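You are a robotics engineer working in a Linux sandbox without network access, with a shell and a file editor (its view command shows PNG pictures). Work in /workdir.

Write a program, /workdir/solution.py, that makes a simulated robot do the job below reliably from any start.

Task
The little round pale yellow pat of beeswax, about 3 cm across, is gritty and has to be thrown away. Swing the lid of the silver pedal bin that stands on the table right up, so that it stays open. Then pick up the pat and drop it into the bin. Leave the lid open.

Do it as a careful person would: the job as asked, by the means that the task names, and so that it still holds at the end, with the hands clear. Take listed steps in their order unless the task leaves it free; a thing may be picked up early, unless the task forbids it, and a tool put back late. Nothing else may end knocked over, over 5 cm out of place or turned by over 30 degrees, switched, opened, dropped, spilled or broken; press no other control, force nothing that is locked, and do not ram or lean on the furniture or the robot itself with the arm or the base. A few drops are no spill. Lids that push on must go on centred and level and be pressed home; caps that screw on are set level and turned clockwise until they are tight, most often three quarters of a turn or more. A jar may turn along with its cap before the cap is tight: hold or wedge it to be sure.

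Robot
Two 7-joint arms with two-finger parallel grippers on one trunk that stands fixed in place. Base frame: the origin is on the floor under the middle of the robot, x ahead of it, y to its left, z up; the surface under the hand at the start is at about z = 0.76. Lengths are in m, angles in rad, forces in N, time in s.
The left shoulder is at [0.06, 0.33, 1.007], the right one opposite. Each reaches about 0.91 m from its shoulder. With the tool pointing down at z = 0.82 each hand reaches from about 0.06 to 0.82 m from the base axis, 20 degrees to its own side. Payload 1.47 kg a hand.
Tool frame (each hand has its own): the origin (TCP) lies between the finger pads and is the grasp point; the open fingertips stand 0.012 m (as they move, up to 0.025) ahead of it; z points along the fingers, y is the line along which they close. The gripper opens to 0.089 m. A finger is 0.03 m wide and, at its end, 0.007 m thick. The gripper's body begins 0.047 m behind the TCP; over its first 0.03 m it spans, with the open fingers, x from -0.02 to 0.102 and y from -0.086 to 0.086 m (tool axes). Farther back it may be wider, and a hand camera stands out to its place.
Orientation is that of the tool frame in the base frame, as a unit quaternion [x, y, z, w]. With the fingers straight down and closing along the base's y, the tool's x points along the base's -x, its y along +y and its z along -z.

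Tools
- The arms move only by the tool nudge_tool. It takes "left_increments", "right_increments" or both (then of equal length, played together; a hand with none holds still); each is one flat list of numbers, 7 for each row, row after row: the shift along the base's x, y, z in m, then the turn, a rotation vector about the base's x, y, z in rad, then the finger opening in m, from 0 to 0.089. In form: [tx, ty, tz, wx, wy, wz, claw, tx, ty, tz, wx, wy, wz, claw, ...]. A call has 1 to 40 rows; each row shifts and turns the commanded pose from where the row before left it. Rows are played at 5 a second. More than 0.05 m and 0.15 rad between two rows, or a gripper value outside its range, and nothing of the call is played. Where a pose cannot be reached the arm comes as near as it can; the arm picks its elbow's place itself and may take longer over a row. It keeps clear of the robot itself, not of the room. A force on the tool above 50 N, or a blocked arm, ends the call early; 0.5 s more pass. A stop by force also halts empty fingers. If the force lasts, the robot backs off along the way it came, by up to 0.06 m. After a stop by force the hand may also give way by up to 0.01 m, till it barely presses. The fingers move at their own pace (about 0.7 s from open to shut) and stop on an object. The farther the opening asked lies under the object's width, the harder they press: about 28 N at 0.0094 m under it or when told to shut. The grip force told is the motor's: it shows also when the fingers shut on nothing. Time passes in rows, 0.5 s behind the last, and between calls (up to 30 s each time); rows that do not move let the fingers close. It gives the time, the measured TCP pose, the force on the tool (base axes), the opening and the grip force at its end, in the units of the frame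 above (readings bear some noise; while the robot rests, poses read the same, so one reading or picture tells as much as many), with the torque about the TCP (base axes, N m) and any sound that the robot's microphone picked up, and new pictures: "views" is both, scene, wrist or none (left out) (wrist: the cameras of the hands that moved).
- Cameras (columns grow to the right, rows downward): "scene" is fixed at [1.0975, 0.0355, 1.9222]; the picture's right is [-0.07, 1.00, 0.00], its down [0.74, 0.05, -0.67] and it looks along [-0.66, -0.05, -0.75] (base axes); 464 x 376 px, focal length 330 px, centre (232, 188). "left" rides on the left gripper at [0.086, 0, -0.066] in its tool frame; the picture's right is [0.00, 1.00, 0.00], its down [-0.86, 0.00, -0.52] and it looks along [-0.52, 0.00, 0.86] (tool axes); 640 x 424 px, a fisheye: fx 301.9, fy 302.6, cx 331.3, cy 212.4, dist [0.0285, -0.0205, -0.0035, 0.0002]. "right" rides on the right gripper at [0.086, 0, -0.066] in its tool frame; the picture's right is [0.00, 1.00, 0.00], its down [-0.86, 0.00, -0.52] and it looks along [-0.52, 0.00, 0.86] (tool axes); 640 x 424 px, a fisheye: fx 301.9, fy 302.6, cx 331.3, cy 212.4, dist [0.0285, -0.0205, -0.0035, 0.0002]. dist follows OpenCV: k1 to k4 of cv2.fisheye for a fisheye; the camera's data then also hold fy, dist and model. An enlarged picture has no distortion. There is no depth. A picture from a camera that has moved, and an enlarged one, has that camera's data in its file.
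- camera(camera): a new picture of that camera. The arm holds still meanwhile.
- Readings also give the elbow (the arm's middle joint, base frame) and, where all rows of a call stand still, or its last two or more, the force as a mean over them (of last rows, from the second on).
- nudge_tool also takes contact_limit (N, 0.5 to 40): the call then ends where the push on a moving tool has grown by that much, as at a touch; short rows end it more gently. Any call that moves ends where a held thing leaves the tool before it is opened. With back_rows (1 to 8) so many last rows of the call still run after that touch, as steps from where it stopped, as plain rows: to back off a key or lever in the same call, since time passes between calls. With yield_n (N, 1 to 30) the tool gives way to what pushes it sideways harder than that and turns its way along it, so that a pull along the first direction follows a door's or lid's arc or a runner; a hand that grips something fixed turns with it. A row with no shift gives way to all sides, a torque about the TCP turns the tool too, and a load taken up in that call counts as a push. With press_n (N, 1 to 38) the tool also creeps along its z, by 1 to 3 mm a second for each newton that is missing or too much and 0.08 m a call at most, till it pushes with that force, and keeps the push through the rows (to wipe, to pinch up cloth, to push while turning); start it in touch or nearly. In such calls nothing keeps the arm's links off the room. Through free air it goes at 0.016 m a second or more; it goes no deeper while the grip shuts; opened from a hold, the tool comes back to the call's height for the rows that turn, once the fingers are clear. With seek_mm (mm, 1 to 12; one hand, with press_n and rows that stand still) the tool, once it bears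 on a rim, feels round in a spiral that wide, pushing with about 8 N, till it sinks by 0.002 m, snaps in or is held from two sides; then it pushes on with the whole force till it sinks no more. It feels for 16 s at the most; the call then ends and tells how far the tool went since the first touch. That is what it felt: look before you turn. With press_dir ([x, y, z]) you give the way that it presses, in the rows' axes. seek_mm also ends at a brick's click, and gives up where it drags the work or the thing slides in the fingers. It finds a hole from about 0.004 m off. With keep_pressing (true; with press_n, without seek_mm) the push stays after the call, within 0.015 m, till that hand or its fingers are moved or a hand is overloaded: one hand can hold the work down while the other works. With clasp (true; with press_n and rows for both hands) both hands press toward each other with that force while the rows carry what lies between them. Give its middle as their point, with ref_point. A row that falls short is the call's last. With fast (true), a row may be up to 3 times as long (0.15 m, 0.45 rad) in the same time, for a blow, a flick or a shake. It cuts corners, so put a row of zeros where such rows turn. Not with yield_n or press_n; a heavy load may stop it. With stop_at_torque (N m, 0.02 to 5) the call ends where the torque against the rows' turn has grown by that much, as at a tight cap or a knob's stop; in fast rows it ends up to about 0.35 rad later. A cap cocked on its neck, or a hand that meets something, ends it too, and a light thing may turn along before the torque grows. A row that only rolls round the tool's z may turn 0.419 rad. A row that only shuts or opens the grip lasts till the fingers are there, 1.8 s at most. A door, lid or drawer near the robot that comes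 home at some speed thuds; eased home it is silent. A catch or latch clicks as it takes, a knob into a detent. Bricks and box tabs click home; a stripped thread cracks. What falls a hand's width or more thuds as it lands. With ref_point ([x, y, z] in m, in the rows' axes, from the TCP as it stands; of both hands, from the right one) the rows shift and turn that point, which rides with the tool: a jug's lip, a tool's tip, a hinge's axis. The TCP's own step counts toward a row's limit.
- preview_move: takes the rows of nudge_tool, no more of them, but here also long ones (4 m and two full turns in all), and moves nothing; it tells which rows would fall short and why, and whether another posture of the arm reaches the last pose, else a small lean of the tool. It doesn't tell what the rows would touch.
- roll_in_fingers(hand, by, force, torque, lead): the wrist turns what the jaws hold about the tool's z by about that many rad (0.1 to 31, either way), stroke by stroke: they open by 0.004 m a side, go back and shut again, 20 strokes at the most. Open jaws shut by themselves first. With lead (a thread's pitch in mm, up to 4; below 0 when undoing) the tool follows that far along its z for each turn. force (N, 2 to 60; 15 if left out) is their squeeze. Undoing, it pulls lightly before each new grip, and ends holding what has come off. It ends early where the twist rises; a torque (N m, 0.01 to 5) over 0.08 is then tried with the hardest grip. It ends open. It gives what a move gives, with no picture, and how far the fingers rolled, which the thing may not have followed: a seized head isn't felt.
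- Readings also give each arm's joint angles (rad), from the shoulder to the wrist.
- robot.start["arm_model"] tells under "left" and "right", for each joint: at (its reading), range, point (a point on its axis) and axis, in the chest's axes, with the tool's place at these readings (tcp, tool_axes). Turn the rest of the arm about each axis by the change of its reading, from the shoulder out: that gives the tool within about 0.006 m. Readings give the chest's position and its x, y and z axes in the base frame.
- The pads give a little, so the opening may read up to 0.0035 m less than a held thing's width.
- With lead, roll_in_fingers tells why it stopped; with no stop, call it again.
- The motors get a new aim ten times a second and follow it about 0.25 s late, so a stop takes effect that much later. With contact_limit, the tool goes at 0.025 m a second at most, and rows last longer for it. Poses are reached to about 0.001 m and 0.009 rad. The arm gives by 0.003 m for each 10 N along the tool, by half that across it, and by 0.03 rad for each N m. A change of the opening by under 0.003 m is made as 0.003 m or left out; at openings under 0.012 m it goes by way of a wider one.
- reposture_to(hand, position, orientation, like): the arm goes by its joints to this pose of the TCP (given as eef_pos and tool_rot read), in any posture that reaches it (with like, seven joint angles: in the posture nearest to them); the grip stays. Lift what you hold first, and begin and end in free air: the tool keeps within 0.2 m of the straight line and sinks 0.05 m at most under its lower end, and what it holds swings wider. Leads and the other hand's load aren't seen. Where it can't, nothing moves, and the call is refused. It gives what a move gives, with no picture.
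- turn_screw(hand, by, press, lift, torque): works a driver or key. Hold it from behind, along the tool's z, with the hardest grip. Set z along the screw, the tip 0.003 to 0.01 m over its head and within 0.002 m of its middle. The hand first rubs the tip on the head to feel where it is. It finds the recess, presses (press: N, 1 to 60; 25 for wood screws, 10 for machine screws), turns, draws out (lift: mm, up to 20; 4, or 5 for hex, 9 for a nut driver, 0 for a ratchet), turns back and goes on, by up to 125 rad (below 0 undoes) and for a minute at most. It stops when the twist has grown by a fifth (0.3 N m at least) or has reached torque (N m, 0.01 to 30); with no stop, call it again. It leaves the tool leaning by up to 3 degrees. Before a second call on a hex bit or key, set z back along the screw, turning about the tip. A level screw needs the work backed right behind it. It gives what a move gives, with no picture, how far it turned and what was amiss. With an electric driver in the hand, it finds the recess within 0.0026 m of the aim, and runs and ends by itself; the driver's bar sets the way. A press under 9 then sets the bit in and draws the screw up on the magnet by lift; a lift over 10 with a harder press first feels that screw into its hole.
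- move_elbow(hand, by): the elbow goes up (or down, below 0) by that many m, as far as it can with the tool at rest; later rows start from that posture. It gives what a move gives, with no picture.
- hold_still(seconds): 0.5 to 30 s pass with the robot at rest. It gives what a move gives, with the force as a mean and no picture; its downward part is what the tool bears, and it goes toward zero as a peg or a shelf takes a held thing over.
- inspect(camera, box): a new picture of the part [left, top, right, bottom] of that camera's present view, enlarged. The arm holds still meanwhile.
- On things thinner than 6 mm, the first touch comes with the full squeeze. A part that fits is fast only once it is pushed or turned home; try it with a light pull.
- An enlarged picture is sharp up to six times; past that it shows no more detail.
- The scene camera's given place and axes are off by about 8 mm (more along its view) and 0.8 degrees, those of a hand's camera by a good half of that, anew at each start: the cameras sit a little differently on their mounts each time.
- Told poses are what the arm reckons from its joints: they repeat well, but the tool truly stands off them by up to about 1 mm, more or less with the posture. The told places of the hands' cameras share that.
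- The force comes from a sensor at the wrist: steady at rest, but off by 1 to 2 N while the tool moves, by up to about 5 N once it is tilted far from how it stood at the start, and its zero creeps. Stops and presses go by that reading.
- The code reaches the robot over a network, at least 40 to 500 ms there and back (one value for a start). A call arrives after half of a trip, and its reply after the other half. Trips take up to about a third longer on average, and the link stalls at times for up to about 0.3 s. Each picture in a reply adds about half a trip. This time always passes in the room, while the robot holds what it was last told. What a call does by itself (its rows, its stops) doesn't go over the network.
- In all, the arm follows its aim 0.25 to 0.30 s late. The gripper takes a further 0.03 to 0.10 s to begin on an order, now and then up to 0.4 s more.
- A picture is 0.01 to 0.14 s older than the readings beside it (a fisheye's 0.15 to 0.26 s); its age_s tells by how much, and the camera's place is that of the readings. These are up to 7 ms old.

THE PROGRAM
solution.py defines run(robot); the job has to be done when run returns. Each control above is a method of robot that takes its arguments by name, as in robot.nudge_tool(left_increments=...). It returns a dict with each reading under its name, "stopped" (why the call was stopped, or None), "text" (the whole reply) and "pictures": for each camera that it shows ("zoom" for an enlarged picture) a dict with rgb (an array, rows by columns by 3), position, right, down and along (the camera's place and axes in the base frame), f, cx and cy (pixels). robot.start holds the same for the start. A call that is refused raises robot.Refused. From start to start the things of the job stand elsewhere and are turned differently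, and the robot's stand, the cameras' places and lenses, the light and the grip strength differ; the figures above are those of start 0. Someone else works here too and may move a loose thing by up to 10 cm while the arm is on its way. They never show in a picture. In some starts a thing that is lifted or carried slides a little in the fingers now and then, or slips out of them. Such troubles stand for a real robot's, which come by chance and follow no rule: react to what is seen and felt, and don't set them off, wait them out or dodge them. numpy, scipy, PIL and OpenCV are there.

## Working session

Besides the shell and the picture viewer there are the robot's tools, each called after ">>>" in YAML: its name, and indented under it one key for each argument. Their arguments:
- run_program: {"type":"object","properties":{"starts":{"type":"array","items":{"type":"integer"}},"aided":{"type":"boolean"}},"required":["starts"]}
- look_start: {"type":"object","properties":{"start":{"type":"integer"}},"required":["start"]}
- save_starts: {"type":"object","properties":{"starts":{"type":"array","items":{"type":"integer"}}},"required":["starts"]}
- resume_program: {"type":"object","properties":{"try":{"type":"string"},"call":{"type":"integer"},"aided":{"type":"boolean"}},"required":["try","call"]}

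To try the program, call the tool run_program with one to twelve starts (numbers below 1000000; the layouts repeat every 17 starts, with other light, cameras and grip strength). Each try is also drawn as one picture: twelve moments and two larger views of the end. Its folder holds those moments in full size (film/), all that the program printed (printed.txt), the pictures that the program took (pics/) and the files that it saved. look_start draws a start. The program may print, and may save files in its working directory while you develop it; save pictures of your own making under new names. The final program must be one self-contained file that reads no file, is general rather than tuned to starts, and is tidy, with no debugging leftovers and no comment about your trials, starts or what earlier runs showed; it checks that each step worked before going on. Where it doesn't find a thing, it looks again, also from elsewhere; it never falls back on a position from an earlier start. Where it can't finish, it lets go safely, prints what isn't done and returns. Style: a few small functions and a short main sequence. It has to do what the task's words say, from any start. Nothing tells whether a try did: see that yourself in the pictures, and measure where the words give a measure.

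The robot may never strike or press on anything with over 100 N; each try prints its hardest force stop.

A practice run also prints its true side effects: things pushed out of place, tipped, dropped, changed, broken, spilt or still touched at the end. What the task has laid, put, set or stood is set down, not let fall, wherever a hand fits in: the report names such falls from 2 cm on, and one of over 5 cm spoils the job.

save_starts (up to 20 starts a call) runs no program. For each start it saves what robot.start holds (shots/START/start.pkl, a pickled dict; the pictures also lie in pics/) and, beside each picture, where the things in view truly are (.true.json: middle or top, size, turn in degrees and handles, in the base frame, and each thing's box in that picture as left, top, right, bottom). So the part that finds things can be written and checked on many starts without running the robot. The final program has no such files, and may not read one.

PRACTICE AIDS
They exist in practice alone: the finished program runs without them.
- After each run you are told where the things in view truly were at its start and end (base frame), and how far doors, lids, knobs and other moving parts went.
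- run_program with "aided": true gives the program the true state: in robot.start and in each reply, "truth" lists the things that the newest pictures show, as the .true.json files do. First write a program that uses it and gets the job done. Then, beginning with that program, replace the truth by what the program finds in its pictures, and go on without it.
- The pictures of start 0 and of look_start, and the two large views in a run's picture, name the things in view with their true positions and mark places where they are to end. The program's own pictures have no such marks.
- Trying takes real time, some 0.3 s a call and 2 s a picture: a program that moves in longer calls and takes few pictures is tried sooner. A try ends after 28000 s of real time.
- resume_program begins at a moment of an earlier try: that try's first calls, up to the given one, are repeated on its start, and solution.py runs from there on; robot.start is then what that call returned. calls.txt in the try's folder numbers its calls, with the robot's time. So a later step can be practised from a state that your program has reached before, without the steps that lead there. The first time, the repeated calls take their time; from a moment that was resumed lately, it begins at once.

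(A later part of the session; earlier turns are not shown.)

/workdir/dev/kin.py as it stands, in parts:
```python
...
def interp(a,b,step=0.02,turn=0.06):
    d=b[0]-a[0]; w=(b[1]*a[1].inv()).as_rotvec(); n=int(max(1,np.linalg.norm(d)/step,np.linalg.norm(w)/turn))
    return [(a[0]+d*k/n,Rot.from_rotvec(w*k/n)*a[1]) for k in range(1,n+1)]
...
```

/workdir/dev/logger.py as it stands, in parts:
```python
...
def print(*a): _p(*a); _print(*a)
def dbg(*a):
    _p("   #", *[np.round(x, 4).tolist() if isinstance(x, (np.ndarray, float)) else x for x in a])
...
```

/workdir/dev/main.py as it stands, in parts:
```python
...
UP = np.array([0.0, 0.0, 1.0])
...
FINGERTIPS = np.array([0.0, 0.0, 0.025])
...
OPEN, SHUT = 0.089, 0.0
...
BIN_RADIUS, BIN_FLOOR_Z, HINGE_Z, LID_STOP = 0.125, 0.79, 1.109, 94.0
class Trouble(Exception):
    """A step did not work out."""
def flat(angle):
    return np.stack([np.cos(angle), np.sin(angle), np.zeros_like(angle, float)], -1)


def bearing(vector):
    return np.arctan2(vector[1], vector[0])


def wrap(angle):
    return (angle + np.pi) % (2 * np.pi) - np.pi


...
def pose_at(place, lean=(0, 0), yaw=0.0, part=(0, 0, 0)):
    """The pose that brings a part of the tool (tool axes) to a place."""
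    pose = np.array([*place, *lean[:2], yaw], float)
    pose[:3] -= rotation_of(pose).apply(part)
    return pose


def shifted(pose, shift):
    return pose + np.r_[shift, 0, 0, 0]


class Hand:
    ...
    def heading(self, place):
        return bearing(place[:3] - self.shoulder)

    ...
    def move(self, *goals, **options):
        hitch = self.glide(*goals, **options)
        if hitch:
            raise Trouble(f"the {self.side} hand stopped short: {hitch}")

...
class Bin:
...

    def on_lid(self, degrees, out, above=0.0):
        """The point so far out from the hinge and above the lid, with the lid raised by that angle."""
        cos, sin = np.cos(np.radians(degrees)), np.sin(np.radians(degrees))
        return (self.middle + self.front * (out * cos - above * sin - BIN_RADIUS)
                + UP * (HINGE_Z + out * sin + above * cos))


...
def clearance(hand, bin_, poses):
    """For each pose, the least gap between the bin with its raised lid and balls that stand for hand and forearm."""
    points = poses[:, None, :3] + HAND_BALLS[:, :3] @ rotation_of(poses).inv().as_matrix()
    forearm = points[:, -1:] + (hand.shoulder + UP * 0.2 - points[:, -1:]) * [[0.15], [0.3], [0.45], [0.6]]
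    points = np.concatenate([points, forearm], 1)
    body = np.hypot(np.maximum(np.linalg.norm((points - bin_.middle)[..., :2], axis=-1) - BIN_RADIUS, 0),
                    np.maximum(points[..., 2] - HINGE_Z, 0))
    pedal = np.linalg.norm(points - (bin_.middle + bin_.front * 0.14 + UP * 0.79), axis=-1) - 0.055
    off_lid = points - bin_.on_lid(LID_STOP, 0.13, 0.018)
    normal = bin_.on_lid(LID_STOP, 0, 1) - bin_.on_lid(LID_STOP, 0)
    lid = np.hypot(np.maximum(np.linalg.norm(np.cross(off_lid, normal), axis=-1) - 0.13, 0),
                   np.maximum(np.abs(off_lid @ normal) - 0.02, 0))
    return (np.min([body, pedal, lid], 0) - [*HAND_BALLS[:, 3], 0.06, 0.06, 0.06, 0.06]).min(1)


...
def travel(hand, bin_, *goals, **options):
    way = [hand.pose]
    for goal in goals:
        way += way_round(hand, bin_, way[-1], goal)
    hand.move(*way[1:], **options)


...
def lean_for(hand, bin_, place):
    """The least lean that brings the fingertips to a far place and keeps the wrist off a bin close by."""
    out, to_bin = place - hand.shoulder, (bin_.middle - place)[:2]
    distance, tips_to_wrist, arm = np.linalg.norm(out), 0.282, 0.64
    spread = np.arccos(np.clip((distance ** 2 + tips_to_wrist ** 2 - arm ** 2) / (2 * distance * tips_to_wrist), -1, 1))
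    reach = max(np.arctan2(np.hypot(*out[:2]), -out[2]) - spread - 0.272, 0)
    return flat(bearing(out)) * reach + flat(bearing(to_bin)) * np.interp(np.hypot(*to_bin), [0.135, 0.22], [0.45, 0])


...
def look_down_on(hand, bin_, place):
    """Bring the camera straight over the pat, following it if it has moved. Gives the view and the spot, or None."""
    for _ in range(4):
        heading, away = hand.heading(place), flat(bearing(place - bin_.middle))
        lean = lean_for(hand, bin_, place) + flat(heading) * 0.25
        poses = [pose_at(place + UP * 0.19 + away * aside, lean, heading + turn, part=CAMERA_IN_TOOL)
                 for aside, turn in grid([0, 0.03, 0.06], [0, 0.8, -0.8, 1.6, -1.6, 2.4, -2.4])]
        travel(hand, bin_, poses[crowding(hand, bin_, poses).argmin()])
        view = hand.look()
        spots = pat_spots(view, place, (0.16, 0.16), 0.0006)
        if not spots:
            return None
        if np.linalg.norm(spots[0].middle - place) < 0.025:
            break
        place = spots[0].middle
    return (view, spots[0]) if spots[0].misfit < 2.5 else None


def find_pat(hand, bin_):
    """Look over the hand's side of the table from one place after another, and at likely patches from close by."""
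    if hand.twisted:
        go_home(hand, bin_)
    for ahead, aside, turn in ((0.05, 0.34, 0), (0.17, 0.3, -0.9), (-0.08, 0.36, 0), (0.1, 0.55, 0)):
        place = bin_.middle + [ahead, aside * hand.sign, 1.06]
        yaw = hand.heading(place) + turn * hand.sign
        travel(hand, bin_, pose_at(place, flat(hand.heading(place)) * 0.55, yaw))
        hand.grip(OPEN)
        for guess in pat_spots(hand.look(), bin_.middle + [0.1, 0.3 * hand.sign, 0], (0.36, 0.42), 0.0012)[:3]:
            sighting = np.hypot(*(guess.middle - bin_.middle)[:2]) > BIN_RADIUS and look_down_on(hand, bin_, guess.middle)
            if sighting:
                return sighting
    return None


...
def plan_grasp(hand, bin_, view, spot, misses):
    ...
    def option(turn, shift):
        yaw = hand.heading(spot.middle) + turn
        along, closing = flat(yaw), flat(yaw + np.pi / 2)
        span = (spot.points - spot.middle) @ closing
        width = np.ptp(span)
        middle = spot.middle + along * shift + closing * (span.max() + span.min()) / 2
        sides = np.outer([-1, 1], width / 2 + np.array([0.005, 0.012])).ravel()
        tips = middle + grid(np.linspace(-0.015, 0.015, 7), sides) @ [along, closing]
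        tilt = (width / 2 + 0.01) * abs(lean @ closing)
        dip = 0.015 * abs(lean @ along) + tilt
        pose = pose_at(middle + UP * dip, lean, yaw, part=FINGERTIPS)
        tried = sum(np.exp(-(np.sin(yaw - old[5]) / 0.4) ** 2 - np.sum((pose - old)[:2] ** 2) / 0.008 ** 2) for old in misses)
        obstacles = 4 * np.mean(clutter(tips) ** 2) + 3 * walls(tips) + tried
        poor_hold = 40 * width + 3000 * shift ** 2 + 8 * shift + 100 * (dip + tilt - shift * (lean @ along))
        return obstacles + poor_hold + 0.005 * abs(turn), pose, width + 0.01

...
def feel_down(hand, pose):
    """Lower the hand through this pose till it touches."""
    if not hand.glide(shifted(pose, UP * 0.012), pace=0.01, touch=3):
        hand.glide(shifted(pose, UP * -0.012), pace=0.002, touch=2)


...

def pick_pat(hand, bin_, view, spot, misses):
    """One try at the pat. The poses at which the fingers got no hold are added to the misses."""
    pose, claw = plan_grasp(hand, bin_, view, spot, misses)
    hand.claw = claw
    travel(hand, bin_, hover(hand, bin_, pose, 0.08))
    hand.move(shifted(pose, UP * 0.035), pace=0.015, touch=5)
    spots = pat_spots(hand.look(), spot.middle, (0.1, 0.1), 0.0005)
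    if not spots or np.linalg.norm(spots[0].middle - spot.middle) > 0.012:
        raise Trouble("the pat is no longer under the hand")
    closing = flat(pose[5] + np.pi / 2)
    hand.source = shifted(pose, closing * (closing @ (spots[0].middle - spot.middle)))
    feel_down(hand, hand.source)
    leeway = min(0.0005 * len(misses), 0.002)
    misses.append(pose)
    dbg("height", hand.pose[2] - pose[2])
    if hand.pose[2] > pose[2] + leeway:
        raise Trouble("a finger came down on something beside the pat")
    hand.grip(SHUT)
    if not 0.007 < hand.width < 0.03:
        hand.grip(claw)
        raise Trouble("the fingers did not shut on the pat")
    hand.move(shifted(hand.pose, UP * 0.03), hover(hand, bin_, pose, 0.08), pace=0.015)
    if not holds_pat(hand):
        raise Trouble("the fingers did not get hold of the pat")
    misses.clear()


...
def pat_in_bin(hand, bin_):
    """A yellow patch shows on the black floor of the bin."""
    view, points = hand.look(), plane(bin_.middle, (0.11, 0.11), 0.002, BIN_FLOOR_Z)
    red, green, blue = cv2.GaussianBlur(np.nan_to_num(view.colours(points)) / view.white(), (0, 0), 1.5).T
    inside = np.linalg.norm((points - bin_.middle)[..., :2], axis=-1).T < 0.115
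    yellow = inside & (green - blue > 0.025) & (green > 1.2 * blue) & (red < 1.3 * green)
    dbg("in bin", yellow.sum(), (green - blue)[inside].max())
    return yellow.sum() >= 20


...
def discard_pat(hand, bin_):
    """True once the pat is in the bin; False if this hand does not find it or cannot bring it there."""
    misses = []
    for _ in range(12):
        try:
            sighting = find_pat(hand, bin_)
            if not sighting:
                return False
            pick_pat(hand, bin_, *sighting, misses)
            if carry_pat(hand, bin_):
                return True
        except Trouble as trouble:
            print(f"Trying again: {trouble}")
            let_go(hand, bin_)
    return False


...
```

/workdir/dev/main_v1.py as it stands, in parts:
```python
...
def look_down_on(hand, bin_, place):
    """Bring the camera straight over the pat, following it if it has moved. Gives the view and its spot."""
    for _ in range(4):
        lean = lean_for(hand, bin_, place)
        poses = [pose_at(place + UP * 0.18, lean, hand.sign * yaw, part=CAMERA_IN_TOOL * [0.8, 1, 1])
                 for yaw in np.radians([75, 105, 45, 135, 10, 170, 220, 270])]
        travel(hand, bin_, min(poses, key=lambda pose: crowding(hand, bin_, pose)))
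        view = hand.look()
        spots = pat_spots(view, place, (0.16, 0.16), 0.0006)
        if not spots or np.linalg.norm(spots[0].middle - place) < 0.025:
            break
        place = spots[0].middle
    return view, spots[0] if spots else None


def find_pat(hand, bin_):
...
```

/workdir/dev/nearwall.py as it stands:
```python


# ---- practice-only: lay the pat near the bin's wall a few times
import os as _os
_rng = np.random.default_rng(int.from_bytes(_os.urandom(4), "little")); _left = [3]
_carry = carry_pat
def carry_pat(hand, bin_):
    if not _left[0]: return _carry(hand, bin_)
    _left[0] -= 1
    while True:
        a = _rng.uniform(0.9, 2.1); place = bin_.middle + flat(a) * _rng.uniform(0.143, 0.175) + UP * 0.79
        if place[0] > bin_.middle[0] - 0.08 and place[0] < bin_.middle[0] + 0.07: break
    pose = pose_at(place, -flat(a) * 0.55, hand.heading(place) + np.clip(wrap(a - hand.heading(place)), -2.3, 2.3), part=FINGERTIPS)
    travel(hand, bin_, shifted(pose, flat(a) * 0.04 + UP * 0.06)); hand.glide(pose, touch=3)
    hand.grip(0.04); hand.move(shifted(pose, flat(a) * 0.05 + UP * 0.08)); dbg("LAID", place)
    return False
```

>>> run_program:
  starts: [122,123,124,128,131,138,129,133]
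  aided: true

```text
start 122: the program ran to its end; ended at 520 s after 246 calls; force stops 0; side effects: none; picture: runs/016_start122/film.png
truly, at the start (base frame, m): bin lid middle [0.503, -0.109, 1.123], turned to -0.0 degrees (shut 0.0, open 94.0); pat of beeswax middle [0.719, 0.123, 0.769], turned -125.0 degrees; bin middle [0.504, -0.11, 0.932], turned -151.0 degrees
truly, at the end (base frame, m): bin lid middle [0.575, -0.239, 1.234], turned to 94.0 degrees (shut 0.0, open 94.0); pat of beeswax middle [0.513, 0.027, 0.764], turned 91.0 degrees; bin middle [0.503, -0.11, 0.932], turned -151.0 degrees
truly, parts that move: bin lid turns from 0 (shut) to 94 (open) degrees: -0 at the start, -0 to 94 on the way, 94 at the end; bin pedal turns from 0 (shut) to 6 (open) degrees: -0 at the start, -0 to 0.3 on the way, -0 at the end; right eye shield of the buffer turns from 0 (shut) to 95 (open) degrees: -0 at the start, -0 to -0 on the way, -0 at the end; switch of the buffer turns from -12 (shut) to 12 (open) degrees: -12 at the start, -12 to -12 on the way, -12 at the end; wheels of the buffer turns from 0 (shut) to 360 (open) degrees: 0 at the start, 0 to 0 on the way, 0 at the end; left eye shield of the buffer turns from 0 (shut) to 95 (open) degrees: -0 at the start, -0 to -0 on the way, -0 at the end
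Trying again: the fingers did not shut on the pat
Trying again: the fingers did not shut on the pat
Trying again: the fingers did not shut on the pat
Trying again: the fingers did not shut on the pat
Trying again: the fingers did not shut on the pat
Trying again: the fingers did not shut on the pat
Trying again: the fingers did not shut on the pat
Trying again: the fingers did not shut on the pat
Trying again: the fingers did not shut on the pat
Trying again: the fingers did not shut on the pat
Not done: the pat is not seen in the bin (neither hand could find it or bring it there).

start 123: the program ran to its end; ended at 630 s after 252 calls; force stops 0; side effects: none; picture: runs/016_start123/film.png
truly, at the start (base frame, m): bin lid middle [0.535, -0.164, 1.123], turned to -0.0 degrees (shut 0.0, open 94.0); pat of beeswax middle [0.719, 0.123, 0.769], turned -125.0 degrees; bin middle [0.536, -0.164, 0.932], turned -82.0 degrees
truly, at the end (base frame, m): bin lid middle [0.683, -0.144, 1.234], turned to 94.0 degrees (shut 0.0, open 94.0); pat of beeswax middle [0.577, -0.033, 0.764], turned 66.0 degrees; bin middle [0.536, -0.164, 0.932], turned -82.0 degrees
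truly, parts that move: bin lid turns from 0 (shut) to 94 (open) degrees: -0 at the start, -0 to 94 on the way, 94 at the end; bin pedal turns from 0 (shut) to 6 (open) degrees: -0 at the start, -0 to -0 on the way, -0 at the end; head of the work lamp turns from -30 (shut) to 20 (open) degrees: 0 at the start, 0 to 0 on the way, 0 at the end; left eye shield of the buffer turns from 0 (shut) to 95 (open) degrees: -0 at the start, -0 to -0 on the way, -0 at the end; switch of the buffer turns from -12 (shut) to 12 (open) degrees: -12 at the start, -12 to -12 on the way, -12 at the end; right eye shield of the buffer turns from 0 (shut) to 95 (open) degrees: -0 at the start, -0 to -0 on the way, -0 at the end; wheels of the buffer turns from 0 (shut) to 360 (open) degrees: 0 at the start, 0 to 0 on the way, 0 at the end
Trying again: the fingers did not shut on the pat
Trying again: the fingers did not shut on the pat
Trying again: the fingers did not shut on the pat
Trying again: the fingers did not shut on the pat
Trying again: the fingers did not shut on the pat
Trying again: the fingers did not shut on the pat
Trying again: the fingers did not shut on the pat
Trying again: the fingers did not shut on the pat
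Trying again: the fingers did not shut on the pat
Not done: the pat is not seen in the bin (neither hand could find it or bring it there).

start 124: the program ran to its end; ended at 355 s after 184 calls; force stops 0; side effects: none; picture: runs/016_start124/film.png
truly, at the start (base frame, m): bin lid middle [0.496, -0.09, 1.123], turned to -0.0 degrees (shut 0.0, open 94.0); pat of beeswax middle [0.719, 0.323, 0.769], turned -125.0 degrees; bin middle [0.496, -0.091, 0.932], turned -167.0 degrees
truly, at the end (base frame, m): bin lid middle [0.53, -0.243, 1.234], turned to 94.0 degrees (shut 0.0, open 94.0); pat of beeswax middle [0.448, 0.03, 0.808], turned -148.0 degrees; bin middle [0.497, -0.098, 0.932], turned -167.0 degrees
truly, parts that move: bin lid turns from 0 (shut) to 94 (open) degrees: -0 at the start, -0 to 94 on the way, 94 at the end; bin pedal turns from 0 (shut) to 6 (open) degrees: -0 at the start, -0 to 5.3 on the way, -0 at the end; left eye shield of the buffer turns from 0 (shut) to 95 (open) degrees: -0 at the start, -0 to -0 on the way, -0 at the end; wheels of the buffer turns from 0 (shut) to 360 (open) degrees: 0 at the start, 0 to 0 on the way, 0 at the end; switch of the buffer turns from -12 (shut) to 12 (open) degrees: -12 at the start, -12 to -12 on the way, -12 at the end; head of the work lamp turns from -30 (shut) to 20 (open) degrees: 0 at the start, 0 to 0 on the way, 0 at the end; right eye shield of the buffer turns from 0 (shut) to 95 (open) degrees: -0 at the start, -0 to -0 on the way, -0 at the end
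Trying again: the fingers did not shut on the pat
Trying again: there is no free way past the bin
Trying again: there is no free way past the bin
Trying again: there is no free way past the bin
Trying again: there is no free way past the bin
Trying again: there is no free way past the bin
Not done: the pat is not seen in the bin (neither hand could find it or bring it there).

start 128: the program ran to its end; ended at 267 s after 110 calls; force stops 0; side effects: none; picture: runs/016_start128/film.png
truly, at the start (base frame, m): bin lid middle [0.517, -0.055, 1.123], turned to -0.0 degrees (shut 0.0, open 94.0); pat of beeswax middle [0.719, 0.223, 0.769], turned -125.0 degrees; bin middle [0.517, -0.054, 0.932], turned -12.0 degrees
truly, at the end (base frame, m): bin lid middle [0.547, 0.091, 1.234], turned to 94.0 degrees (shut 0.0, open 94.0); pat of beeswax middle [0.606, -0.018, 0.794], turned 34.0 degrees; bin middle [0.517, -0.054, 0.932], turned -12.0 degrees
truly, parts that move: bin lid turns from 0 (shut) to 94 (open) degrees: -0 at the start, -0 to 94 on the way, 94 at the end; bin pedal turns from 0 (shut) to 6 (open) degrees: -0 at the start, -0 to -0 on the way, -0 at the end; left eye shield of the buffer turns from 0 (shut) to 95 (open) degrees: -0 at the start, -0 to -0 on the way, -0 at the end; head of the work lamp turns from -30 (shut) to 20 (open) degrees: 0 at the start, 0 to 0 on the way, 0 at the end
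Done: the lid is up and the pat is in the bin.

start 131: the program ran to its end; ended at 519 s after 236 calls; force stops 0; side effects: none; picture: runs/016_start131/film.png
truly, at the start (base frame, m): bin lid middle [0.471, -0.133, 1.123], turned to -0.0 degrees (shut 0.0, open 94.0); pat of beeswax middle [0.719, 0.223, 0.769], turned -125.0 degrees; bin middle [0.472, -0.132, 0.932], turned -49.0 degrees; bin pedal middle [0.358, -0.23, 0.799], turned to -0.0 degrees (shut 0.0, open 6.0)
truly, at the end (base frame, m): bin lid middle [0.584, -0.035, 1.234], turned to 94.0 degrees (shut 0.0, open 94.0); pat of beeswax middle [0.413, -0.008, 0.764], turned 68.0 degrees; bin middle [0.472, -0.132, 0.932], turned -49.0 degrees
truly, parts that move: bin lid turns from 0 (shut) to 94 (open) degrees: -0 at the start, -0 to 94 on the way, 94 at the end; bin pedal turns from 0 (shut) to 6 (open) degrees: -0 at the start, -0 to -0 on the way, -0 at the end; left eye shield of the buffer turns from 0 (shut) to 95 (open) degrees: -0 at the start, -0 to -0 on the way, -0 at the end; right eye shield of the buffer turns from 0 (shut) to 95 (open) degrees: -0 at the start, -0 to -0 on the way, -0 at the end; switch of the buffer turns from -12 (shut) to 12 (open) degrees: -12 at the start, -12 to -12 on the way, -12 at the end; wheels of the buffer turns from 0 (shut) to 360 (open) degrees: 0 at the start, 0 to 0 on the way, 0 at the end
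Trying again: the left hand stopped short: stopped in row 25 (left hand): the held thing left the tool; the commanded pose is now the measured one
Trying again: the pat is no longer under the hand
Trying again: the fingers did not shut on the pat
Trying again: the fingers did not shut on the pat
Trying again: the fingers did not shut on the pat
Trying again: the fingers did not shut on the pat
Trying again: the fingers did not shut on the pat
Trying again: the fingers did not shut on the pat
Trying again: the fingers did not shut on the pat
Trying again: the left hand stopped short: stopped in row 1 (left hand): the held thing left the tool; the commanded pose is now the measured one
Trying again: the fingers did not shut on the pat
Not done: the pat is not seen in the bin (neither hand could find it or bring it there).

start 138: the program ran to its end; ended at 509 s after 241 calls; force stops 0; side effects: none; picture: runs/016_start138/film.png
truly, at the start (base frame, m): bin lid middle [0.469, 0.002, 1.123], turned to -0.0 degrees (shut 0.0, open 94.0); pat of beeswax middle [0.669, 0.273, 0.769], turned -125.0 degrees; bin middle [0.469, 0.003, 0.932], turned -11.0 degrees
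truly, at the end (base frame, m): bin lid middle [0.496, 0.144, 1.235], turned to 91.7 degrees (shut 0.0, open 94.0); pat of beeswax middle [0.527, 0.127, 0.764], turned 73.0 degrees; bin middle [0.469, 0.003, 0.932], turned -11.0 degrees
truly, parts that move: bin lid turns from 0 (shut) to 94 (open) degrees: -0 at the start, -0 to 94 on the way, 91.7 at the end; bin pedal turns from 0 (shut) to 6 (open) degrees: -0 at the start, -0 to -0 on the way, -0 at the end; left eye shield of the buffer turns from 0 (shut) to 95 (open) degrees: -0 at the start, -0 to -0 on the way, -0 at the end; switch of the buffer turns from -12 (shut) to 12 (open) degrees: -12 at the start, -12 to -12 on the way, -12 at the end; head of the work lamp turns from -30 (shut) to 20 (open) degrees: 0 at the start, 0 to 0 on the way, 0 at the end; right eye shield of the buffer turns from 0 (shut) to 95 (open) degrees: -0 at the start, -0 to -0 on the way, -0 at the end; wheels of the buffer turns from 0 (shut) to 360 (open) degrees: 0 at the start, 0 to 0 on the way, 0 at the end
Trying again: the fingers did not shut on the pat
Trying again: the left hand stopped short: stopped in row 4 (left hand): the held thing left the tool; the commanded pose is now the measured one
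Trying again: the fingers did not shut on the pat
Trying again: the fingers did not shut on the pat
Trying again: the fingers did not shut on the pat
Trying again: the fingers did not shut on the pat
Trying again: the fingers did not shut on the pat
Trying again: the fingers did not shut on the pat
Trying again: the fingers did not shut on the pat
Trying again: the fingers did not shut on the pat
Trying again: the fingers did not shut on the pat
Not done: the pat is not seen in the bin (neither hand could find it or bring it there).

start 129: the program ran to its end; ended at 763 s after 365 calls; force stops 0; side effects: none; picture: runs/016_start129/film.png
truly, at the start (base frame, m): bin lid middle [0.495, -0.118, 1.123], turned to -0.0 degrees (shut 0.0, open 94.0); pat of beeswax middle [0.719, 0.323, 0.769], turned -125.0 degrees; bin middle [0.496, -0.117, 0.932], turned -35.0 degrees; bin pedal middle [0.411, -0.24, 0.799], turned to -0.0 degrees (shut 0.0, open 6.0)
truly, at the end (base frame, m): bin lid middle [0.58, 0.005, 1.234], turned to 94.0 degrees (shut 0.0, open 94.0); pat of beeswax middle [0.556, 0.016, 0.764], turned 55.0 degrees; bin middle [0.496, -0.117, 0.932], turned -35.0 degrees
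truly, parts that move: bin lid turns from 0 (shut) to 94 (open) degrees: -0 at the start, -0 to 94 on the way, 94 at the end; bin pedal turns from 0 (shut) to 6 (open) degrees: -0 at the start, -0 to -0 on the way, -0 at the end; left eye shield of the buffer turns from 0 (shut) to 95 (open) degrees: -0 at the start, -0 to -0 on the way, -0 at the end; switch of the buffer turns from -12 (shut) to 12 (open) degrees: -12 at the start, -12 to -12 on the way, -12 at the end; wheels of the buffer turns from 0 (shut) to 360 (open) degrees: 0 at the start, 0 to 0 on the way, 0 at the end; right eye shield of the buffer turns from 0 (shut) to 95 (open) degrees: -0 at the start, -0 to -0 on the way, -0 at the end
Trying again: the pat is no longer under the hand
Trying again: the fingers did not shut on the pat
Trying again: the fingers did not shut on the pat
Trying again: the fingers did not shut on the pat
Trying again: the fingers did not shut on the pat
Trying again: the fingers did not shut on the pat
Trying again: the fingers did not shut on the pat
Trying again: the fingers did not shut on the pat
Trying again: the fingers did not shut on the pat
Trying again: there is no free way past the bin
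Trying again: there is no free way past the bin
Trying again: there is no free way past the bin
Trying again: there is no free way past the bin
Trying again: there is no free way past the bin
Trying again: there is no free way past the bin
Trying again: there is no free way past the bin
Trying again: there is no free way past the bin
Trying again: there is no free way past the bin
Trying again: there is no free way past the bin
Trying again: there is no free way past the bin
Trying again: there is no free way past the bin
Not done: the pat is not seen in the bin (neither hand could find it or bring it there).

start 133: the program ran to its end; ended at 252 s after 111 calls; force stops 0; side effects: none; picture: runs/016_start133/film.png
truly, at the start (base frame, m): bin lid middle [0.491, -0.065, 1.123], turned to -0.0 degrees (shut 0.0, open 94.0); pat of beeswax middle [0.719, 0.223, 0.769], turned -125.0 degrees; bin middle [0.491, -0.064, 0.932], turned -16.0 degrees
truly, at the end (base frame, m): bin lid middle [0.532, 0.078, 1.234], turned to 94.0 degrees (shut 0.0, open 94.0); pat of beeswax middle [0.49, -0.077, 0.788], turned 25.0 degrees; bin middle [0.491, -0.064, 0.932], turned -16.0 degrees
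truly, parts that move: bin lid turns from 0 (shut) to 94 (open) degrees: -0 at the start, -0 to 94 on the way, 94 at the end; bin pedal turns from 0 (shut) to 6 (open) degrees: -0 at the start, -0 to -0 on the way, -0 at the end; head of the work lamp turns from -30 (shut) to 20 (open) degrees: 0 at the start, 0 to 0 on the way, 0 at the end; left eye shield of the buffer turns from 0 (shut) to 95 (open) degrees: -0 at the start, -0 to -0 on the way, -0 at the end
Done: the lid is up and the pat is in the bin.
```

```bash
cd /workdir && cat > dev/t38.py <<'E'
import sys,re,numpy as np
for run in sys.argv[1:]:
    print('==',run); b=None;p=None;line=''
    for l in open(f'/workdir/runs/{run}/log.txt'):
        if 'TRUE bin (' in l: b=np.array(eval(l.split('bin ')[1])[0])
        elif 'TRUE pat' in l: t=eval(l.split('beeswax ')[1]); p=np.array(t[0]); tilt=t[2]
        elif '# spots' in l and '((' not in l:
            s=eval(l.split('spots ')[1]); seen=np.array(s[0][0]) if s else None
        elif '# grasp' in l:
            g=np.array(eval(l.split('grasp ')[1].rsplit(' ',1)[0])); out=(p-b)[:2]; d=np.hypot(*out); out/=d
            tips=g[:2]+0.025*g[3:5]*0.97
            line=f'gap{(d-0.125)*1000:.0f} tilt{tilt} err{((seen-p[:2])@out)*1000:.0f} lean{np.hypot(*g[3:5]):.2f} mid{((tips-p[:2])@out)*1000:.0f} yaw{np.degrees((g[5]-np.arctan2(out[1],out[0])+np.pi)%(2*np.pi)-np.pi):.0f} claw{float(l.split()[-1])*1000:.0f}'
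        elif '# height' in l: line+=f' h{float(l.split()[-1])*1000:.1f}'
        elif '# holds' in l: print(line,'HOLD',l.split()[2]); line=''
        elif l.startswith('Try'): print(line,l[14:50].strip()); line=''
E
python dev/t38.py 016_start122 016_start123 016_start124 016_start128 016_start133 016_start138| awk '!/free way/'
```

```text
== 016_start122
gap192 tilt0 err1 lean0.00 mid11 yaw-168 claw31 h-2.8 HOLD 0.0203
gap60 tilt0 err1 lean0.19 mid5 yaw-11 claw30 h-7.8 HOLD 0.0203
gap16 tilt0 err0 lean0.42 mid14 yaw-8 claw31 h-8.0 the fingers did not shut on the pat
gap16 tilt0 err0 lean0.42 mid14 yaw-2 claw30 h-8.0 the fingers did not shut on the pat
gap15 tilt0 err1 lean0.42 mid13 yaw-24 claw34 h-8.3 the fingers did not shut on the pat
gap15 tilt0 err1 lean0.42 mid15 yaw-1 claw30 h-8.1 the fingers did not shut on the pat
gap14 tilt0 err1 lean0.43 mid13 yaw-30 claw35 h-8.2 the fingers did not shut on the pat
gap14 tilt0 err1 lean0.43 mid7 yaw-1 claw30 h-8.0 the fingers did not shut on the pat
gap12 tilt0 err-0 lean0.44 mid12 yaw-28 claw35 h-7.8 the fingers did not shut on the pat
gap12 tilt0 err-1 lean0.45 mid14 yaw0 claw30 h-7.9 the fingers did not shut on the pat
gap12 tilt0 err0 lean0.44 mid12 yaw-28 claw34 h-8.6 the fingers did not shut on the pat
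gap12 tilt0 err0 lean0.44 mid14 yaw1 claw30 h-8.2 the fingers did not shut on the pat
== 016_start123
gap215 tilt0 err-0 lean0.00 mid11 yaw-172 claw32 h-2.6 HOLD 0.0203
gap30 tilt0 err-1 lean0.36 mid6 yaw-2 claw31 h-7.7 the fingers did not shut on the pat
gap48 tilt0 err-0 lean0.26 mid-4 yaw-0 claw30 h-7.6 HOLD 0.0203
gap52 tilt0 err-1 lean0.24 mid-1 yaw-2 claw31 h-7.8 HOLD 0.0203
gap24 tilt0 err-1 lean0.39 mid9 yaw-2 claw30 h-7.6 the fingers did not shut on the pat
gap21 tilt0 err-0 lean0.40 mid12 yaw-2 claw30 h-8.0 the fingers did not shut on the pat
gap19 tilt0 err0 lean0.41 mid14 yaw15 claw32 h-8.2 the fingers did not shut on the pat
gap19 tilt0 err1 lean0.41 mid7 yaw-3 claw30 h-7.7 the fingers did not shut on the pat
gap17 tilt0 err-0 lean0.42 mid13 yaw-19 claw31 h-7.7 the fingers did not shut on the pat
gap17 tilt0 err-0 lean0.42 mid4 yaw-2 claw31 h-8.1 the fingers did not shut on the pat
gap12 tilt0 err0 lean0.44 mid14 yaw-6 claw31 h-8.0 the fingers did not shut on the pat
gap12 tilt0 err-0 lean0.45 mid13 yaw-5 claw31 h-8.0 the fingers did not shut on the pat
== 016_start124
gap347 tilt0 err-1 lean0.00 mid9 yaw172 claw30 h-2.7 HOLD 0.0204
gap44 tilt0 err0 lean0.26 mid4 yaw-19 claw32 h-7.8 the fingers did not shut on the pat
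gap37 tilt0 err-1 lean0.31 mid3 yaw-3 claw31 h-7.9 HOLD 0.0204
gap71 tilt180 err-2 lean0.13 mid12 yaw-4 claw37 h-8.2 HOLD 0.0276
== 016_start128
gap218 tilt0 err1 lean0.00 mid10 yaw-166 claw31 h-3.7 HOLD 0.0216
gap42 tilt0 err2 lean0.29 mid2 yaw1 claw30 h-8.5 HOLD 0.0204
gap37 tilt0 err1 lean0.32 mid1 yaw-0 claw31 h-8.4 HOLD 0.0208
gap47 tilt0 err1 lean0.27 mid-1 yaw2 claw30 h-8.8 HOLD 0.0204
== 016_start133
gap242 tilt0 err0 lean0.00 mid10 yaw-170 claw31 h-2.2 HOLD 0.0209
gap45 tilt0 err-2 lean0.31 mid-4 yaw-3 claw33 h-7.3 HOLD 0.0224
gap48 tilt0 err-1 lean0.29 mid-5 yaw-0 claw32 h-7.3 HOLD 0.022
gap57 tilt0 err-2 lean0.25 mid-1 yaw3 claw31 h-7.3 HOLD 0.0209
== 016_start138
gap211 tilt0 err0 lean0.00 mid10 yaw-168 claw31 h-3.0 HOLD 0.0216
gap31 tilt0 err0 lean0.33 mid6 yaw8 claw31 h-7.9 the fingers did not shut on the pat
gap28 tilt0 err0 lean0.35 mid4 yaw-2 claw30 h-7.8 the left hand stopped short: stopped
gap23 tilt0 err0 lean0.37 mid10 yaw2 claw31 h-8.3 the fingers did not shut on the pat
gap22 tilt0 err-0 lean0.38 mid13 yaw18 claw33 h-8.2 the fingers did not shut on the pat
gap21 tilt0 err-0 lean0.38 mid10 yaw0 claw30 h-7.8 the fingers did not shut on the pat
gap18 tilt0 err0 lean0.40 mid14 yaw-13 claw32 h-8.4 the fingers did not shut on the pat
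gap18 tilt0 err-0 lean0.40 mid6 yaw-2 claw30 h-7.9 the fingers did not shut on the pat
gap12 tilt0 err0 lean0.43 mid14 yaw0 claw30 h-7.9 the fingers did not shut on the pat
gap11 tilt0 err-0 lean0.44 mid14 yaw-5 claw30 h-8.5 the fingers did not shut on the pat
gap12 tilt0 err-1 lean0.43 mid13 yaw2 claw30 h-8.2 the fingers did not shut on the pat
gap12 tilt0 err0 lean0.43 mid14 yaw-10 claw31 h-8.2 the fingers did not shut on the pat
```

```bash
cd /workdir && grep -n -B7 -A2 "TRUE bin lid" runs/016_start138/log.txt | tail -32 | cut -c1-170; echo; grep -B8 -m1 "no free way" runs/016_start129/log.txt | cut -c1-170
```

```text
3-   TRUE bin ([0.469, 0.003, 0.932], -11.0, 0)
--
7-3 9.2 r 2 [0.2605, -0.4698, 1.2499] [0.2, 0.1, 0.2] 0.0888 [-0.61, -0.56, 0.0, 1.7, 0.0, 2.0, -0.01] 
8-4 14.2 r 22 [0.4184, -0.2015, 1.1905] [0.4, -0.6, 0.7] 0.0888 [-0.0, -0.72, -0.06, 2.35, 0.88, 1.17, -1.34] 
9-   # bin [0.4689, 0.0016, -1.7631] 1.507895 [(np.float32(0.33), np.float32(0.84))]
10-7 16.9 r 2 [0.4184, -0.2016, 1.1907] [0.0, -0.3, 0.3] 0.0 [-0.0, -0.72, -0.06, 2.35, 0.88, 1.17, -1.34] 
11-8 18.0 r 2 [0.4219, -0.1957, 1.1408] [0.0, -0.6, 0.6] 0.0 [0.0, -0.72, -0.04, 2.48, 0.95, 1.08, -1.45] 
12-9 22.0 r 9 [0.429, -0.1562, 1.086] [0.0, -0.3, 0.2] 0.0 [0.08, -0.67, 0.05, 2.59, 1.1, 0.89, -1.54] 
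13-10 35.2 r 32 [0.4619, 0.0076, 1.3291] [0.2, -0.9, 0.3] 0.0 [0.12, -0.42, 0.32, 1.92, 1.08, 0.78, -1.06] 
14:   TRUE bin lid 67.9
15-11 38.6 r 7 [0.4751, 0.0738, 1.3435] [-0.2, -0.4, 0.3] 0.0 [0.14, -0.28, 0.47, 1.83, 1.16, 0.56, -1.1] 
16:   TRUE bin lid 84.1
17-12 43.8 r 26 [0.4837, 0.1157, 1.344] [0.1, -1.1, 0.4] 0.0 [0.16, -0.16, 0.56, 1.74, 1.08, 0.43, -1.05] ["stopped in row 23 (right hand): the force on the tool changed 
18:   TRUE bin lid 94.0
19-13 45.8 r 7 [0.4562, -0.019, 1.3354] [0.0, 0.1, 0.3] 0.0 [0.17, -0.5, 0.24, 2.03, 1.26, 0.75, -1.24] 
20-   # lid 92.5 0.82896113
--
279-   # grasp [0.5374, 0.1489, 0.7985, -0.1762, -0.3956, 0.99] 0.0306
280-   # way [[0.53, 0.21, 0.87], [0.57, 0.21, 0.87], [0.54, 0.15, 0.88]] 0.014
281-213 466.2 l 21 [0.537, 0.1479, 0.88] [-0.6, 0.4, 0.5] 0.0304 [0.83, 0.36, -0.67, 1.93, 0.64, 1.12, 0.83] 
282-214 468.7 l 4 [0.5372, 0.1488, 0.8329] [-0.2, 0.5, 0.6] 0.0304 [0.77, 0.47, -0.64, 1.94, 0.8, 1.1, 0.68] 
283-   # spots [([0.5274, 0.1321], [0.37, 0.04, -0.11, 0.12, 0.5], 1.2)]
284-217 471.3 l 3 [0.5374, 0.1498, 0.8104] [0.0, 0.2, 0.7] 0.0304 [0.75, 0.51, -0.61, 1.95, 0.83, 1.07, 0.65] 
285-218 474.3 l 12 [0.5372, 0.1486, 0.7903] [-0.5, 0.6, 1.3] 0.0304 [0.74, 0.55, -0.59, 1.95, 0.87, 1.04, 0.62] ["stopped in row 12 (left hand): the force on the tool cha
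286:   TRUE bin lid 91.6
287-   # height -0.0082
288-219 475.7 l 2 [0.5372, 0.1486, 0.7903] [-0.3, 0.5, 0.7] 0.0 [0.74, 0.55, -0.59, 1.95, 0.87, 1.04, 0.62] 
289-   TRUE pat of beeswax ([0.527, 0.127, 0.764], 73.0, 0)
290-220 476.9 l 2 [0.5372, 0.1486, 0.7903] [-0.3, 0.1, 0.7] 0.0308 [0.74, 0.55, -0.59, 1.95, 0.87, 1.04, 0.62] 
291:   TRUE bin lid 91.7
292-Trying again: the fingers did not shut on the pat
293-221 478.8 l 6 [0.5364, 0.1467, 0.8808] [0.0, 0.0, 0.3] 0.0308 [0.83, 0.36, -0.67, 1.93, 0.64, 1.12, 0.83] 

   # way [[0.48, 0.21, 1.01], [0.37, 0.34, 1.13], [0.26, 0.47, 1.25]] 0.06
226 534.7 l 18 [0.26, 0.4703, 1.2497] [-0.9, 0.2, 0.6] 0.0395 [1.22, -1.01, -0.48, 1.6, -0.62, 2.4, 1.08] 
227 537.8 reposture left [0.2596, 0.4701, 1.2497] [-0.62, -0.56, 0.0, 1.7, 0.0, 2.0, -0.02] None
   # way [[0.36, -0.46, 1.19], [0.45, -0.46, 1.12], [0.55, -0.45, 1.06]] 0.129
228 541.0 r 12 [0.5511, -0.4536, 1.0601] [0.2, -0.1, -0.5] 0.0889 [-0.38, -0.28, 0.13, 2.27, 0.06, 0.6, -0.04] 
229 542.3 r 2 [0.5506, -0.4534, 1.0594] [-0.3, 0.1, -0.7] 0.0889 [-0.38, -0.28, 0.13, 2.28, 0.06, 0.6, -0.04] 
   # spots [([0.615, -0.0478], [0.18, 0.05, -0.2, -1.1, 1.1], 2.3), ([0.2967, -0.4844], [0.18, 0.11, -0.02, -0.75, 0.98], 4.1)]
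   # way [[0.67, -0.35, 1.0], [0.8, -0.24, 0.95], [0.7, -0.1, 0.9]] -0.014
Trying again: there is no free way past the bin
```

```bash
cd /workdir && python - <<'E'
s=open('dev/main.py').read()
def rep(a,b):
    global s
    assert s.count(a)==1,a
    s=s.replace(a,b)
rep('''np.interp(np.hypot(*to_bin), [0.135, 0.22], [0.45, 0])''','''np.interp(np.hypot(*to_bin), [0.135, 0.235], [0.45, 0])''')
rep('''        poor_hold = 40 * width + 3000 * shift ** 2 + 8 * shift + 100 * (dip + tilt - shift * (lean @ along))
''','''        lift = dip + tilt - shift * (lean @ along)
        poor_hold = 40 * width + 3000 * shift ** 2 + 8 * shift + (lift / 0.005) ** 2
''')
rep('''def pick_pat(hand''','''def draw_from_wall(hand, bin_, spot):
    """Lay the shut fingertips on a pat that lies too near the bin to be gripped, and draw it away."""
    out = flat(bearing(spot.middle - bin_.middle))
    pose = pose_at(spot.middle + out * 0.001, -out * 0.7, bearing(out) - hand.sign * np.pi / 2, part=FINGERTIPS)
    hand.claw = SHUT
    travel(hand, bin_, shifted(pose, out * 0.04 + UP * 0.06))
    hand.move(shifted(pose, UP * 0.03), pace=0.015, touch=4)
    feel_down(hand, pose)
    dbg("drag height", hand.pose[2] - pose[2])
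    hand.move(shifted(hand.pose, (out + [0, hand.sign, 0]) * 0.035 - UP * 0.0005), pace=0.008)
    hand.move(shifted(hand.pose, UP * 0.08), pace=0.02)


def pick_pat(hand''')
rep('''            pick_pat(hand, bin_, *sighting, misses)
            if carry_pat''','''            view, spot = sighting
            if bin_.gap_to(spot.middle) < 0.04:
                draw_from_wall(hand, bin_, spot)
                continue
            pick_pat(hand, bin_, view, spot, misses)
            if carry_pat''')
rep('''    def on_lid(self''','''    def gap_to(self, place):
        return np.linalg.norm((place - self.middle)[..., :2], axis=-1) - BIN_RADIUS

    def on_lid(self''')
rep('''    body = np.hypot(np.maximum(np.linalg.norm((points - bin_.middle)[..., :2], axis=-1) - BIN_RADIUS, 0),
                    np.maximum(points[..., 2] - HINGE_Z, 0))
''','''    body = np.hypot(np.maximum(bin_.gap_to(points), 0), np.maximum(points[..., 2] - HINGE_Z, 0))
''')
rep('''    inside = np.linalg.norm((points - bin_.middle)[..., :2], axis=-1).T < 0.115
''','''    inside = bin_.gap_to(points).T < -0.01
''')
rep('''            sighting = np.hypot(*(guess.middle - bin_.middle)[:2]) > BIN_RADIUS and look_down_on(hand, bin_, guess.middle)
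            if sighting:
                return sighting
''','''            with contextlib.suppress(Trouble):
                if bin_.gap_to(guess.middle) > 0:
                    return look_down_on(hand, bin_, guess.middle)
''')
rep('''        if not spots:
            return None
        if np.linalg.norm(spots[0].middle - place) < 0.025:
            break
        place = spots[0].middle
    return (view, spots[0]) if spots[0].misfit < 2.5 else None''','''        if not spots or np.linalg.norm(spots[0].middle - place) < 0.025:
            break
        place = spots[0].middle
    if not spots or spots[0].misfit > 2.5:
        raise Trouble("that is not the pat")
    return view, spots[0]''')
rep('''following it if it has moved. Gives the view and the spot, or None."""''','''following it if it has moved. Gives the view and the spot."""''')
open('dev/main.py','w').write(s)
s=open('dev/nearwall.py').read()
s=s.replace("_rng.uniform(0.143, 0.175)","_rng.uniform(0.141, 0.16)").replace("place[0] > bin_.middle[0] - 0.08 and place[0] < bin_.middle[0] + 0.07","abs(wrap(a - bin_.place[2])) > 0.6").replace("uniform(0.9, 2.1)","uniform(0.9, 2.25)").replace("UP * 0.79","UP * 0.778")
s=s.replace("np.clip(wrap(a - hand.heading(place)), -2.3, 2.3)","np.clip(wrap(a + np.pi - hand.heading(place)), -2.3, 2.3)").replace("-flat(a) * 0.55","-flat(a) * 0.65")
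open('dev/nearwall.py','w').write(s)
s=open('dev/t38.py').read()
s=s.replace("        elif '# height'","        elif '# drag height' in l: print(f'   DRAG gap{(np.hypot(*(p-b)[:2])-0.125)*1000:.0f} bearing{np.degrees(np.arctan2(*(p-b)[1::-1])):.0f} tilt{tilt} h{float(l.split()[-1])*1000:.1f}')\n        elif 'TRUE bin lid' in l and b is not None and line: print('   lid',l.split()[-1])\n        elif '# height'")
open('dev/t38.py','w').write(s)
E
cat dev/main.py dev/logger.py dev/nearwall.py > solution.py && python -c "import solution" && rm -f log.txt
```

```text
(no output)
```

>>> run_program:
  starts: [123,138,129,122]
  aided: true

```text
start 123: the program ran to its end; ended at 534 s after 213 calls; force stops 0; side effects: none; picture: runs/017_start123/film.png
truly, at the start (base frame, m): bin lid middle [0.535, -0.164, 1.123], turned to -0.0 degrees (shut 0.0, open 94.0); pat of beeswax middle [0.719, 0.123, 0.769], turned -125.0 degrees; bin middle [0.536, -0.164, 0.932], turned -82.0 degrees
truly, at the end (base frame, m): bin lid middle [0.683, -0.144, 1.234], turned to 94.0 degrees (shut 0.0, open 94.0); pat of beeswax middle [0.482, -0.013, 0.764], turned -79.0 degrees; bin middle [0.536, -0.164, 0.932], turned -82.0 degrees
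truly, parts that move: bin lid turns from 0 (shut) to 94 (open) degrees: -0 at the start, -0 to 94 on the way, 94 at the end; bin pedal turns from 0 (shut) to 6 (open) degrees: -0 at the start, -0 to -0 on the way, -0 at the end; head of the work lamp turns from -30 (shut) to 20 (open) degrees: 0 at the start, 0 to 0 on the way, 0 at the end; right eye shield of the buffer turns from 0 (shut) to 95 (open) degrees: -0 at the start, -0 to -0 on the way, -0 at the end; switch of the buffer turns from -12 (shut) to 12 (open) degrees: -12 at the start, -12 to -12 on the way, -12 at the end; wheels of the buffer turns from 0 (shut) to 360 (open) degrees: 0 at the start, 0 to 0 on the way, 0 at the end; left eye shield of the buffer turns from 0 (shut) to 95 (open) degrees: -0 at the start, -0 to -0 on the way, -0 at the end
Not done: the pat is not seen in the bin (neither hand could find it or bring it there).

start 138: the program ran to its end; ended at 418 s after 203 calls; force stops 0; side effects: none; picture: runs/017_start138/film.png
truly, at the start (base frame, m): bin lid middle [0.469, 0.002, 1.123], turned to -0.0 degrees (shut 0.0, open 94.0); pat of beeswax middle [0.669, 0.273, 0.769], turned -125.0 degrees; bin middle [0.469, 0.003, 0.932], turned -11.0 degrees
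truly, at the end (base frame, m): bin lid middle [0.496, 0.148, 1.234], turned to 94.0 degrees (shut 0.0, open 94.0); pat of beeswax middle [0.53, 0.148, 0.764], turned -101.0 degrees; bin middle [0.469, 0.003, 0.932], turned -11.0 degrees
truly, parts that move: bin lid turns from 0 (shut) to 94 (open) degrees: -0 at the start, -0 to 94 on the way, 94 at the end; bin pedal turns from 0 (shut) to 6 (open) degrees: -0 at the start, -0 to -0 on the way, -0 at the end; left eye shield of the buffer turns from 0 (shut) to 95 (open) degrees: -0 at the start, -0 to -0 on the way, -0 at the end; head of the work lamp turns from -30 (shut) to 20 (open) degrees: 0 at the start, 0 to 0 on the way, 0 at the end; right eye shield of the buffer turns from 0 (shut) to 95 (open) degrees: -0 at the start, -0 to -0 on the way, -0 at the end; wheels of the buffer turns from 0 (shut) to 360 (open) degrees: 0 at the start, 0 to 0 on the way, 0 at the end; switch of the buffer turns from -12 (shut) to 12 (open) degrees: -12 at the start, -12 to -12 on the way, -12 at the end
Not done: the pat is not seen in the bin (neither hand could find it or bring it there).

start 129: the program ran to its end; ended at 479 s after 212 calls; force stops 0; side effects: none; picture: runs/017_start129/film.png
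truly, at the start (base frame, m): bin lid middle [0.495, -0.118, 1.123], turned to -0.0 degrees (shut 0.0, open 94.0); pat of beeswax middle [0.719, 0.323, 0.769], turned -125.0 degrees; bin middle [0.496, -0.117, 0.932], turned -35.0 degrees; bin pedal middle [0.411, -0.24, 0.799], turned to -0.0 degrees (shut 0.0, open 6.0)
truly, at the end (base frame, m): bin lid middle [0.58, 0.005, 1.234], turned to 94.0 degrees (shut 0.0, open 94.0); pat of beeswax middle [0.566, 0.012, 0.764], turned 60.0 degrees; bin middle [0.496, -0.117, 0.932], turned -35.0 degrees
truly, parts that move: bin lid turns from 0 (shut) to 94 (open) degrees: -0 at the start, -0 to 94 on the way, 94 at the end; bin pedal turns from 0 (shut) to 6 (open) degrees: -0 at the start, -0 to -0 on the way, -0 at the end; left eye shield of the buffer turns from 0 (shut) to 95 (open) degrees: -0 at the start, -0 to -0 on the way, -0 at the end; switch of the buffer turns from -12 (shut) to 12 (open) degrees: -12 at the start, -12 to -12 on the way, -12 at the end; wheels of the buffer turns from 0 (shut) to 360 (open) degrees: 0 at the start, 0 to 0 on the way, 0 at the end; right eye shield of the buffer turns from 0 (shut) to 95 (open) degrees: -0 at the start, -0 to -0 on the way, -0 at the end
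Not done: the pat is not seen in the bin (neither hand could find it or bring it there).

start 122: the program ran to its end; ended at 403 s after 204 calls; force stops 0; side effects: none; picture: runs/017_start122/film.png
truly, at the start (base frame, m): bin lid middle [0.503, -0.109, 1.123], turned to -0.0 degrees (shut 0.0, open 94.0); pat of beeswax middle [0.719, 0.123, 0.769], turned -125.0 degrees; bin middle [0.504, -0.11, 0.932], turned -151.0 degrees
truly, at the end (base frame, m): bin lid middle [0.575, -0.24, 1.234], turned to 94.0 degrees (shut 0.0, open 94.0); pat of beeswax middle [0.526, 0.045, 0.764], turned -97.0 degrees; bin middle [0.504, -0.11, 0.932], turned -152.0 degrees
truly, parts that move: bin lid turns from 0 (shut) to 94 (open) degrees: -0 at the start, -0 to 94 on the way, 94 at the end; bin pedal turns from 0 (shut) to 6 (open) degrees: -0 at the start, -0 to -0 on the way, -0 at the end; right eye shield of the buffer turns from 0 (shut) to 95 (open) degrees: -0 at the start, -0 to -0 on the way, -0 at the end; wheels of the buffer turns from 0 (shut) to 360 (open) degrees: 0 at the start, 0 to 0 on the way, 0 at the end; left eye shield of the buffer turns from 0 (shut) to 95 (open) degrees: -0 at the start, -0 to -0 on the way, -0 at the end; switch of the buffer turns from -12 (shut) to 12 (open) degrees: -12 at the start, -12 to -12 on the way, -12 at the end
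Not done: the pat is not seen in the bin (neither hand could find it or bring it there).
```

```bash
cd /workdir && python dev/t38.py $(ls runs | grep ^017)
```

```text
== 017_start122
gap192 tilt0 err1 lean0.00 mid11 yaw-168 claw31 h-2.5 HOLD 0.0203
   DRAG gap13 bearing80 tilt0 h3.2
   DRAG gap15 bearing81 tilt0 h2.9
   DRAG gap17 bearing81 tilt0 h2.8
   DRAG gap18 bearing81 tilt0 h2.9
   DRAG gap19 bearing81 tilt0 h3.1
   DRAG gap21 bearing81 tilt0 h3.1
   DRAG gap23 bearing81 tilt0 h3.1
   DRAG gap25 bearing81 tilt0 h3.0
   DRAG gap27 bearing81 tilt0 h3.0
   DRAG gap29 bearing82 tilt0 h3.1
   DRAG gap32 bearing82 tilt0 h2.6
== 017_start123
gap215 tilt0 err-0 lean0.00 mid12 yaw-172 claw32 h-2.8 HOLD 0.0203
   DRAG gap12 bearing110 tilt0 h3.1
   DRAG gap14 bearing110 tilt0 h2.9
   DRAG gap16 bearing110 tilt0 h3.1
   DRAG gap20 bearing110 tilt0 h3.0
   DRAG gap22 bearing110 tilt0 h3.0
   DRAG gap24 bearing110 tilt0 h3.0
   DRAG gap25 bearing110 tilt0 h3.1
   DRAG gap26 bearing110 tilt0 h2.8
   DRAG gap28 bearing110 tilt0 h3.0
   DRAG gap31 bearing110 tilt0 h3.1
   DRAG gap33 bearing110 tilt0 h2.8
== 017_start129
gap368 tilt0 err1 lean0.00 mid13 yaw176 claw31 h-3.7 HOLD 0.0205
   DRAG gap23 bearing61 tilt0 h2.2
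   DRAG gap25 bearing61 tilt0 h2.5
   DRAG gap27 bearing62 tilt0 h2.5
   DRAG gap30 bearing62 tilt0 h2.4
   DRAG gap32 bearing63 tilt0 h2.3
   DRAG gap33 bearing63 tilt0 h2.4
   DRAG gap35 bearing63 tilt0 h2.4
   DRAG gap37 bearing64 tilt0 h2.2
   DRAG gap40 bearing64 tilt0 h2.4
   DRAG gap41 bearing64 tilt0 h2.4
gap44 tilt0 err1 lean0.31 mid-5 yaw3 claw31 h-8.3 HOLD 0.0209
== 017_start138
gap211 tilt0 err0 lean0.00 mid10 yaw-168 claw31 h-3.2 HOLD 0.0212
   DRAG gap13 bearing65 tilt0 h2.6
   DRAG gap15 bearing65 tilt0 h2.7
   DRAG gap18 bearing66 tilt0 h2.5
   DRAG gap19 bearing66 tilt0 h2.7
   DRAG gap20 bearing66 tilt0 h2.8
   DRAG gap23 bearing66 tilt0 h2.6
   DRAG gap24 bearing66 tilt0 h2.7
   DRAG gap25 bearing66 tilt0 h2.3
   DRAG gap27 bearing66 tilt0 h2.7
   DRAG gap27 bearing67 tilt0 h2.7
   DRAG gap30 bearing67 tilt0 h2.8
```

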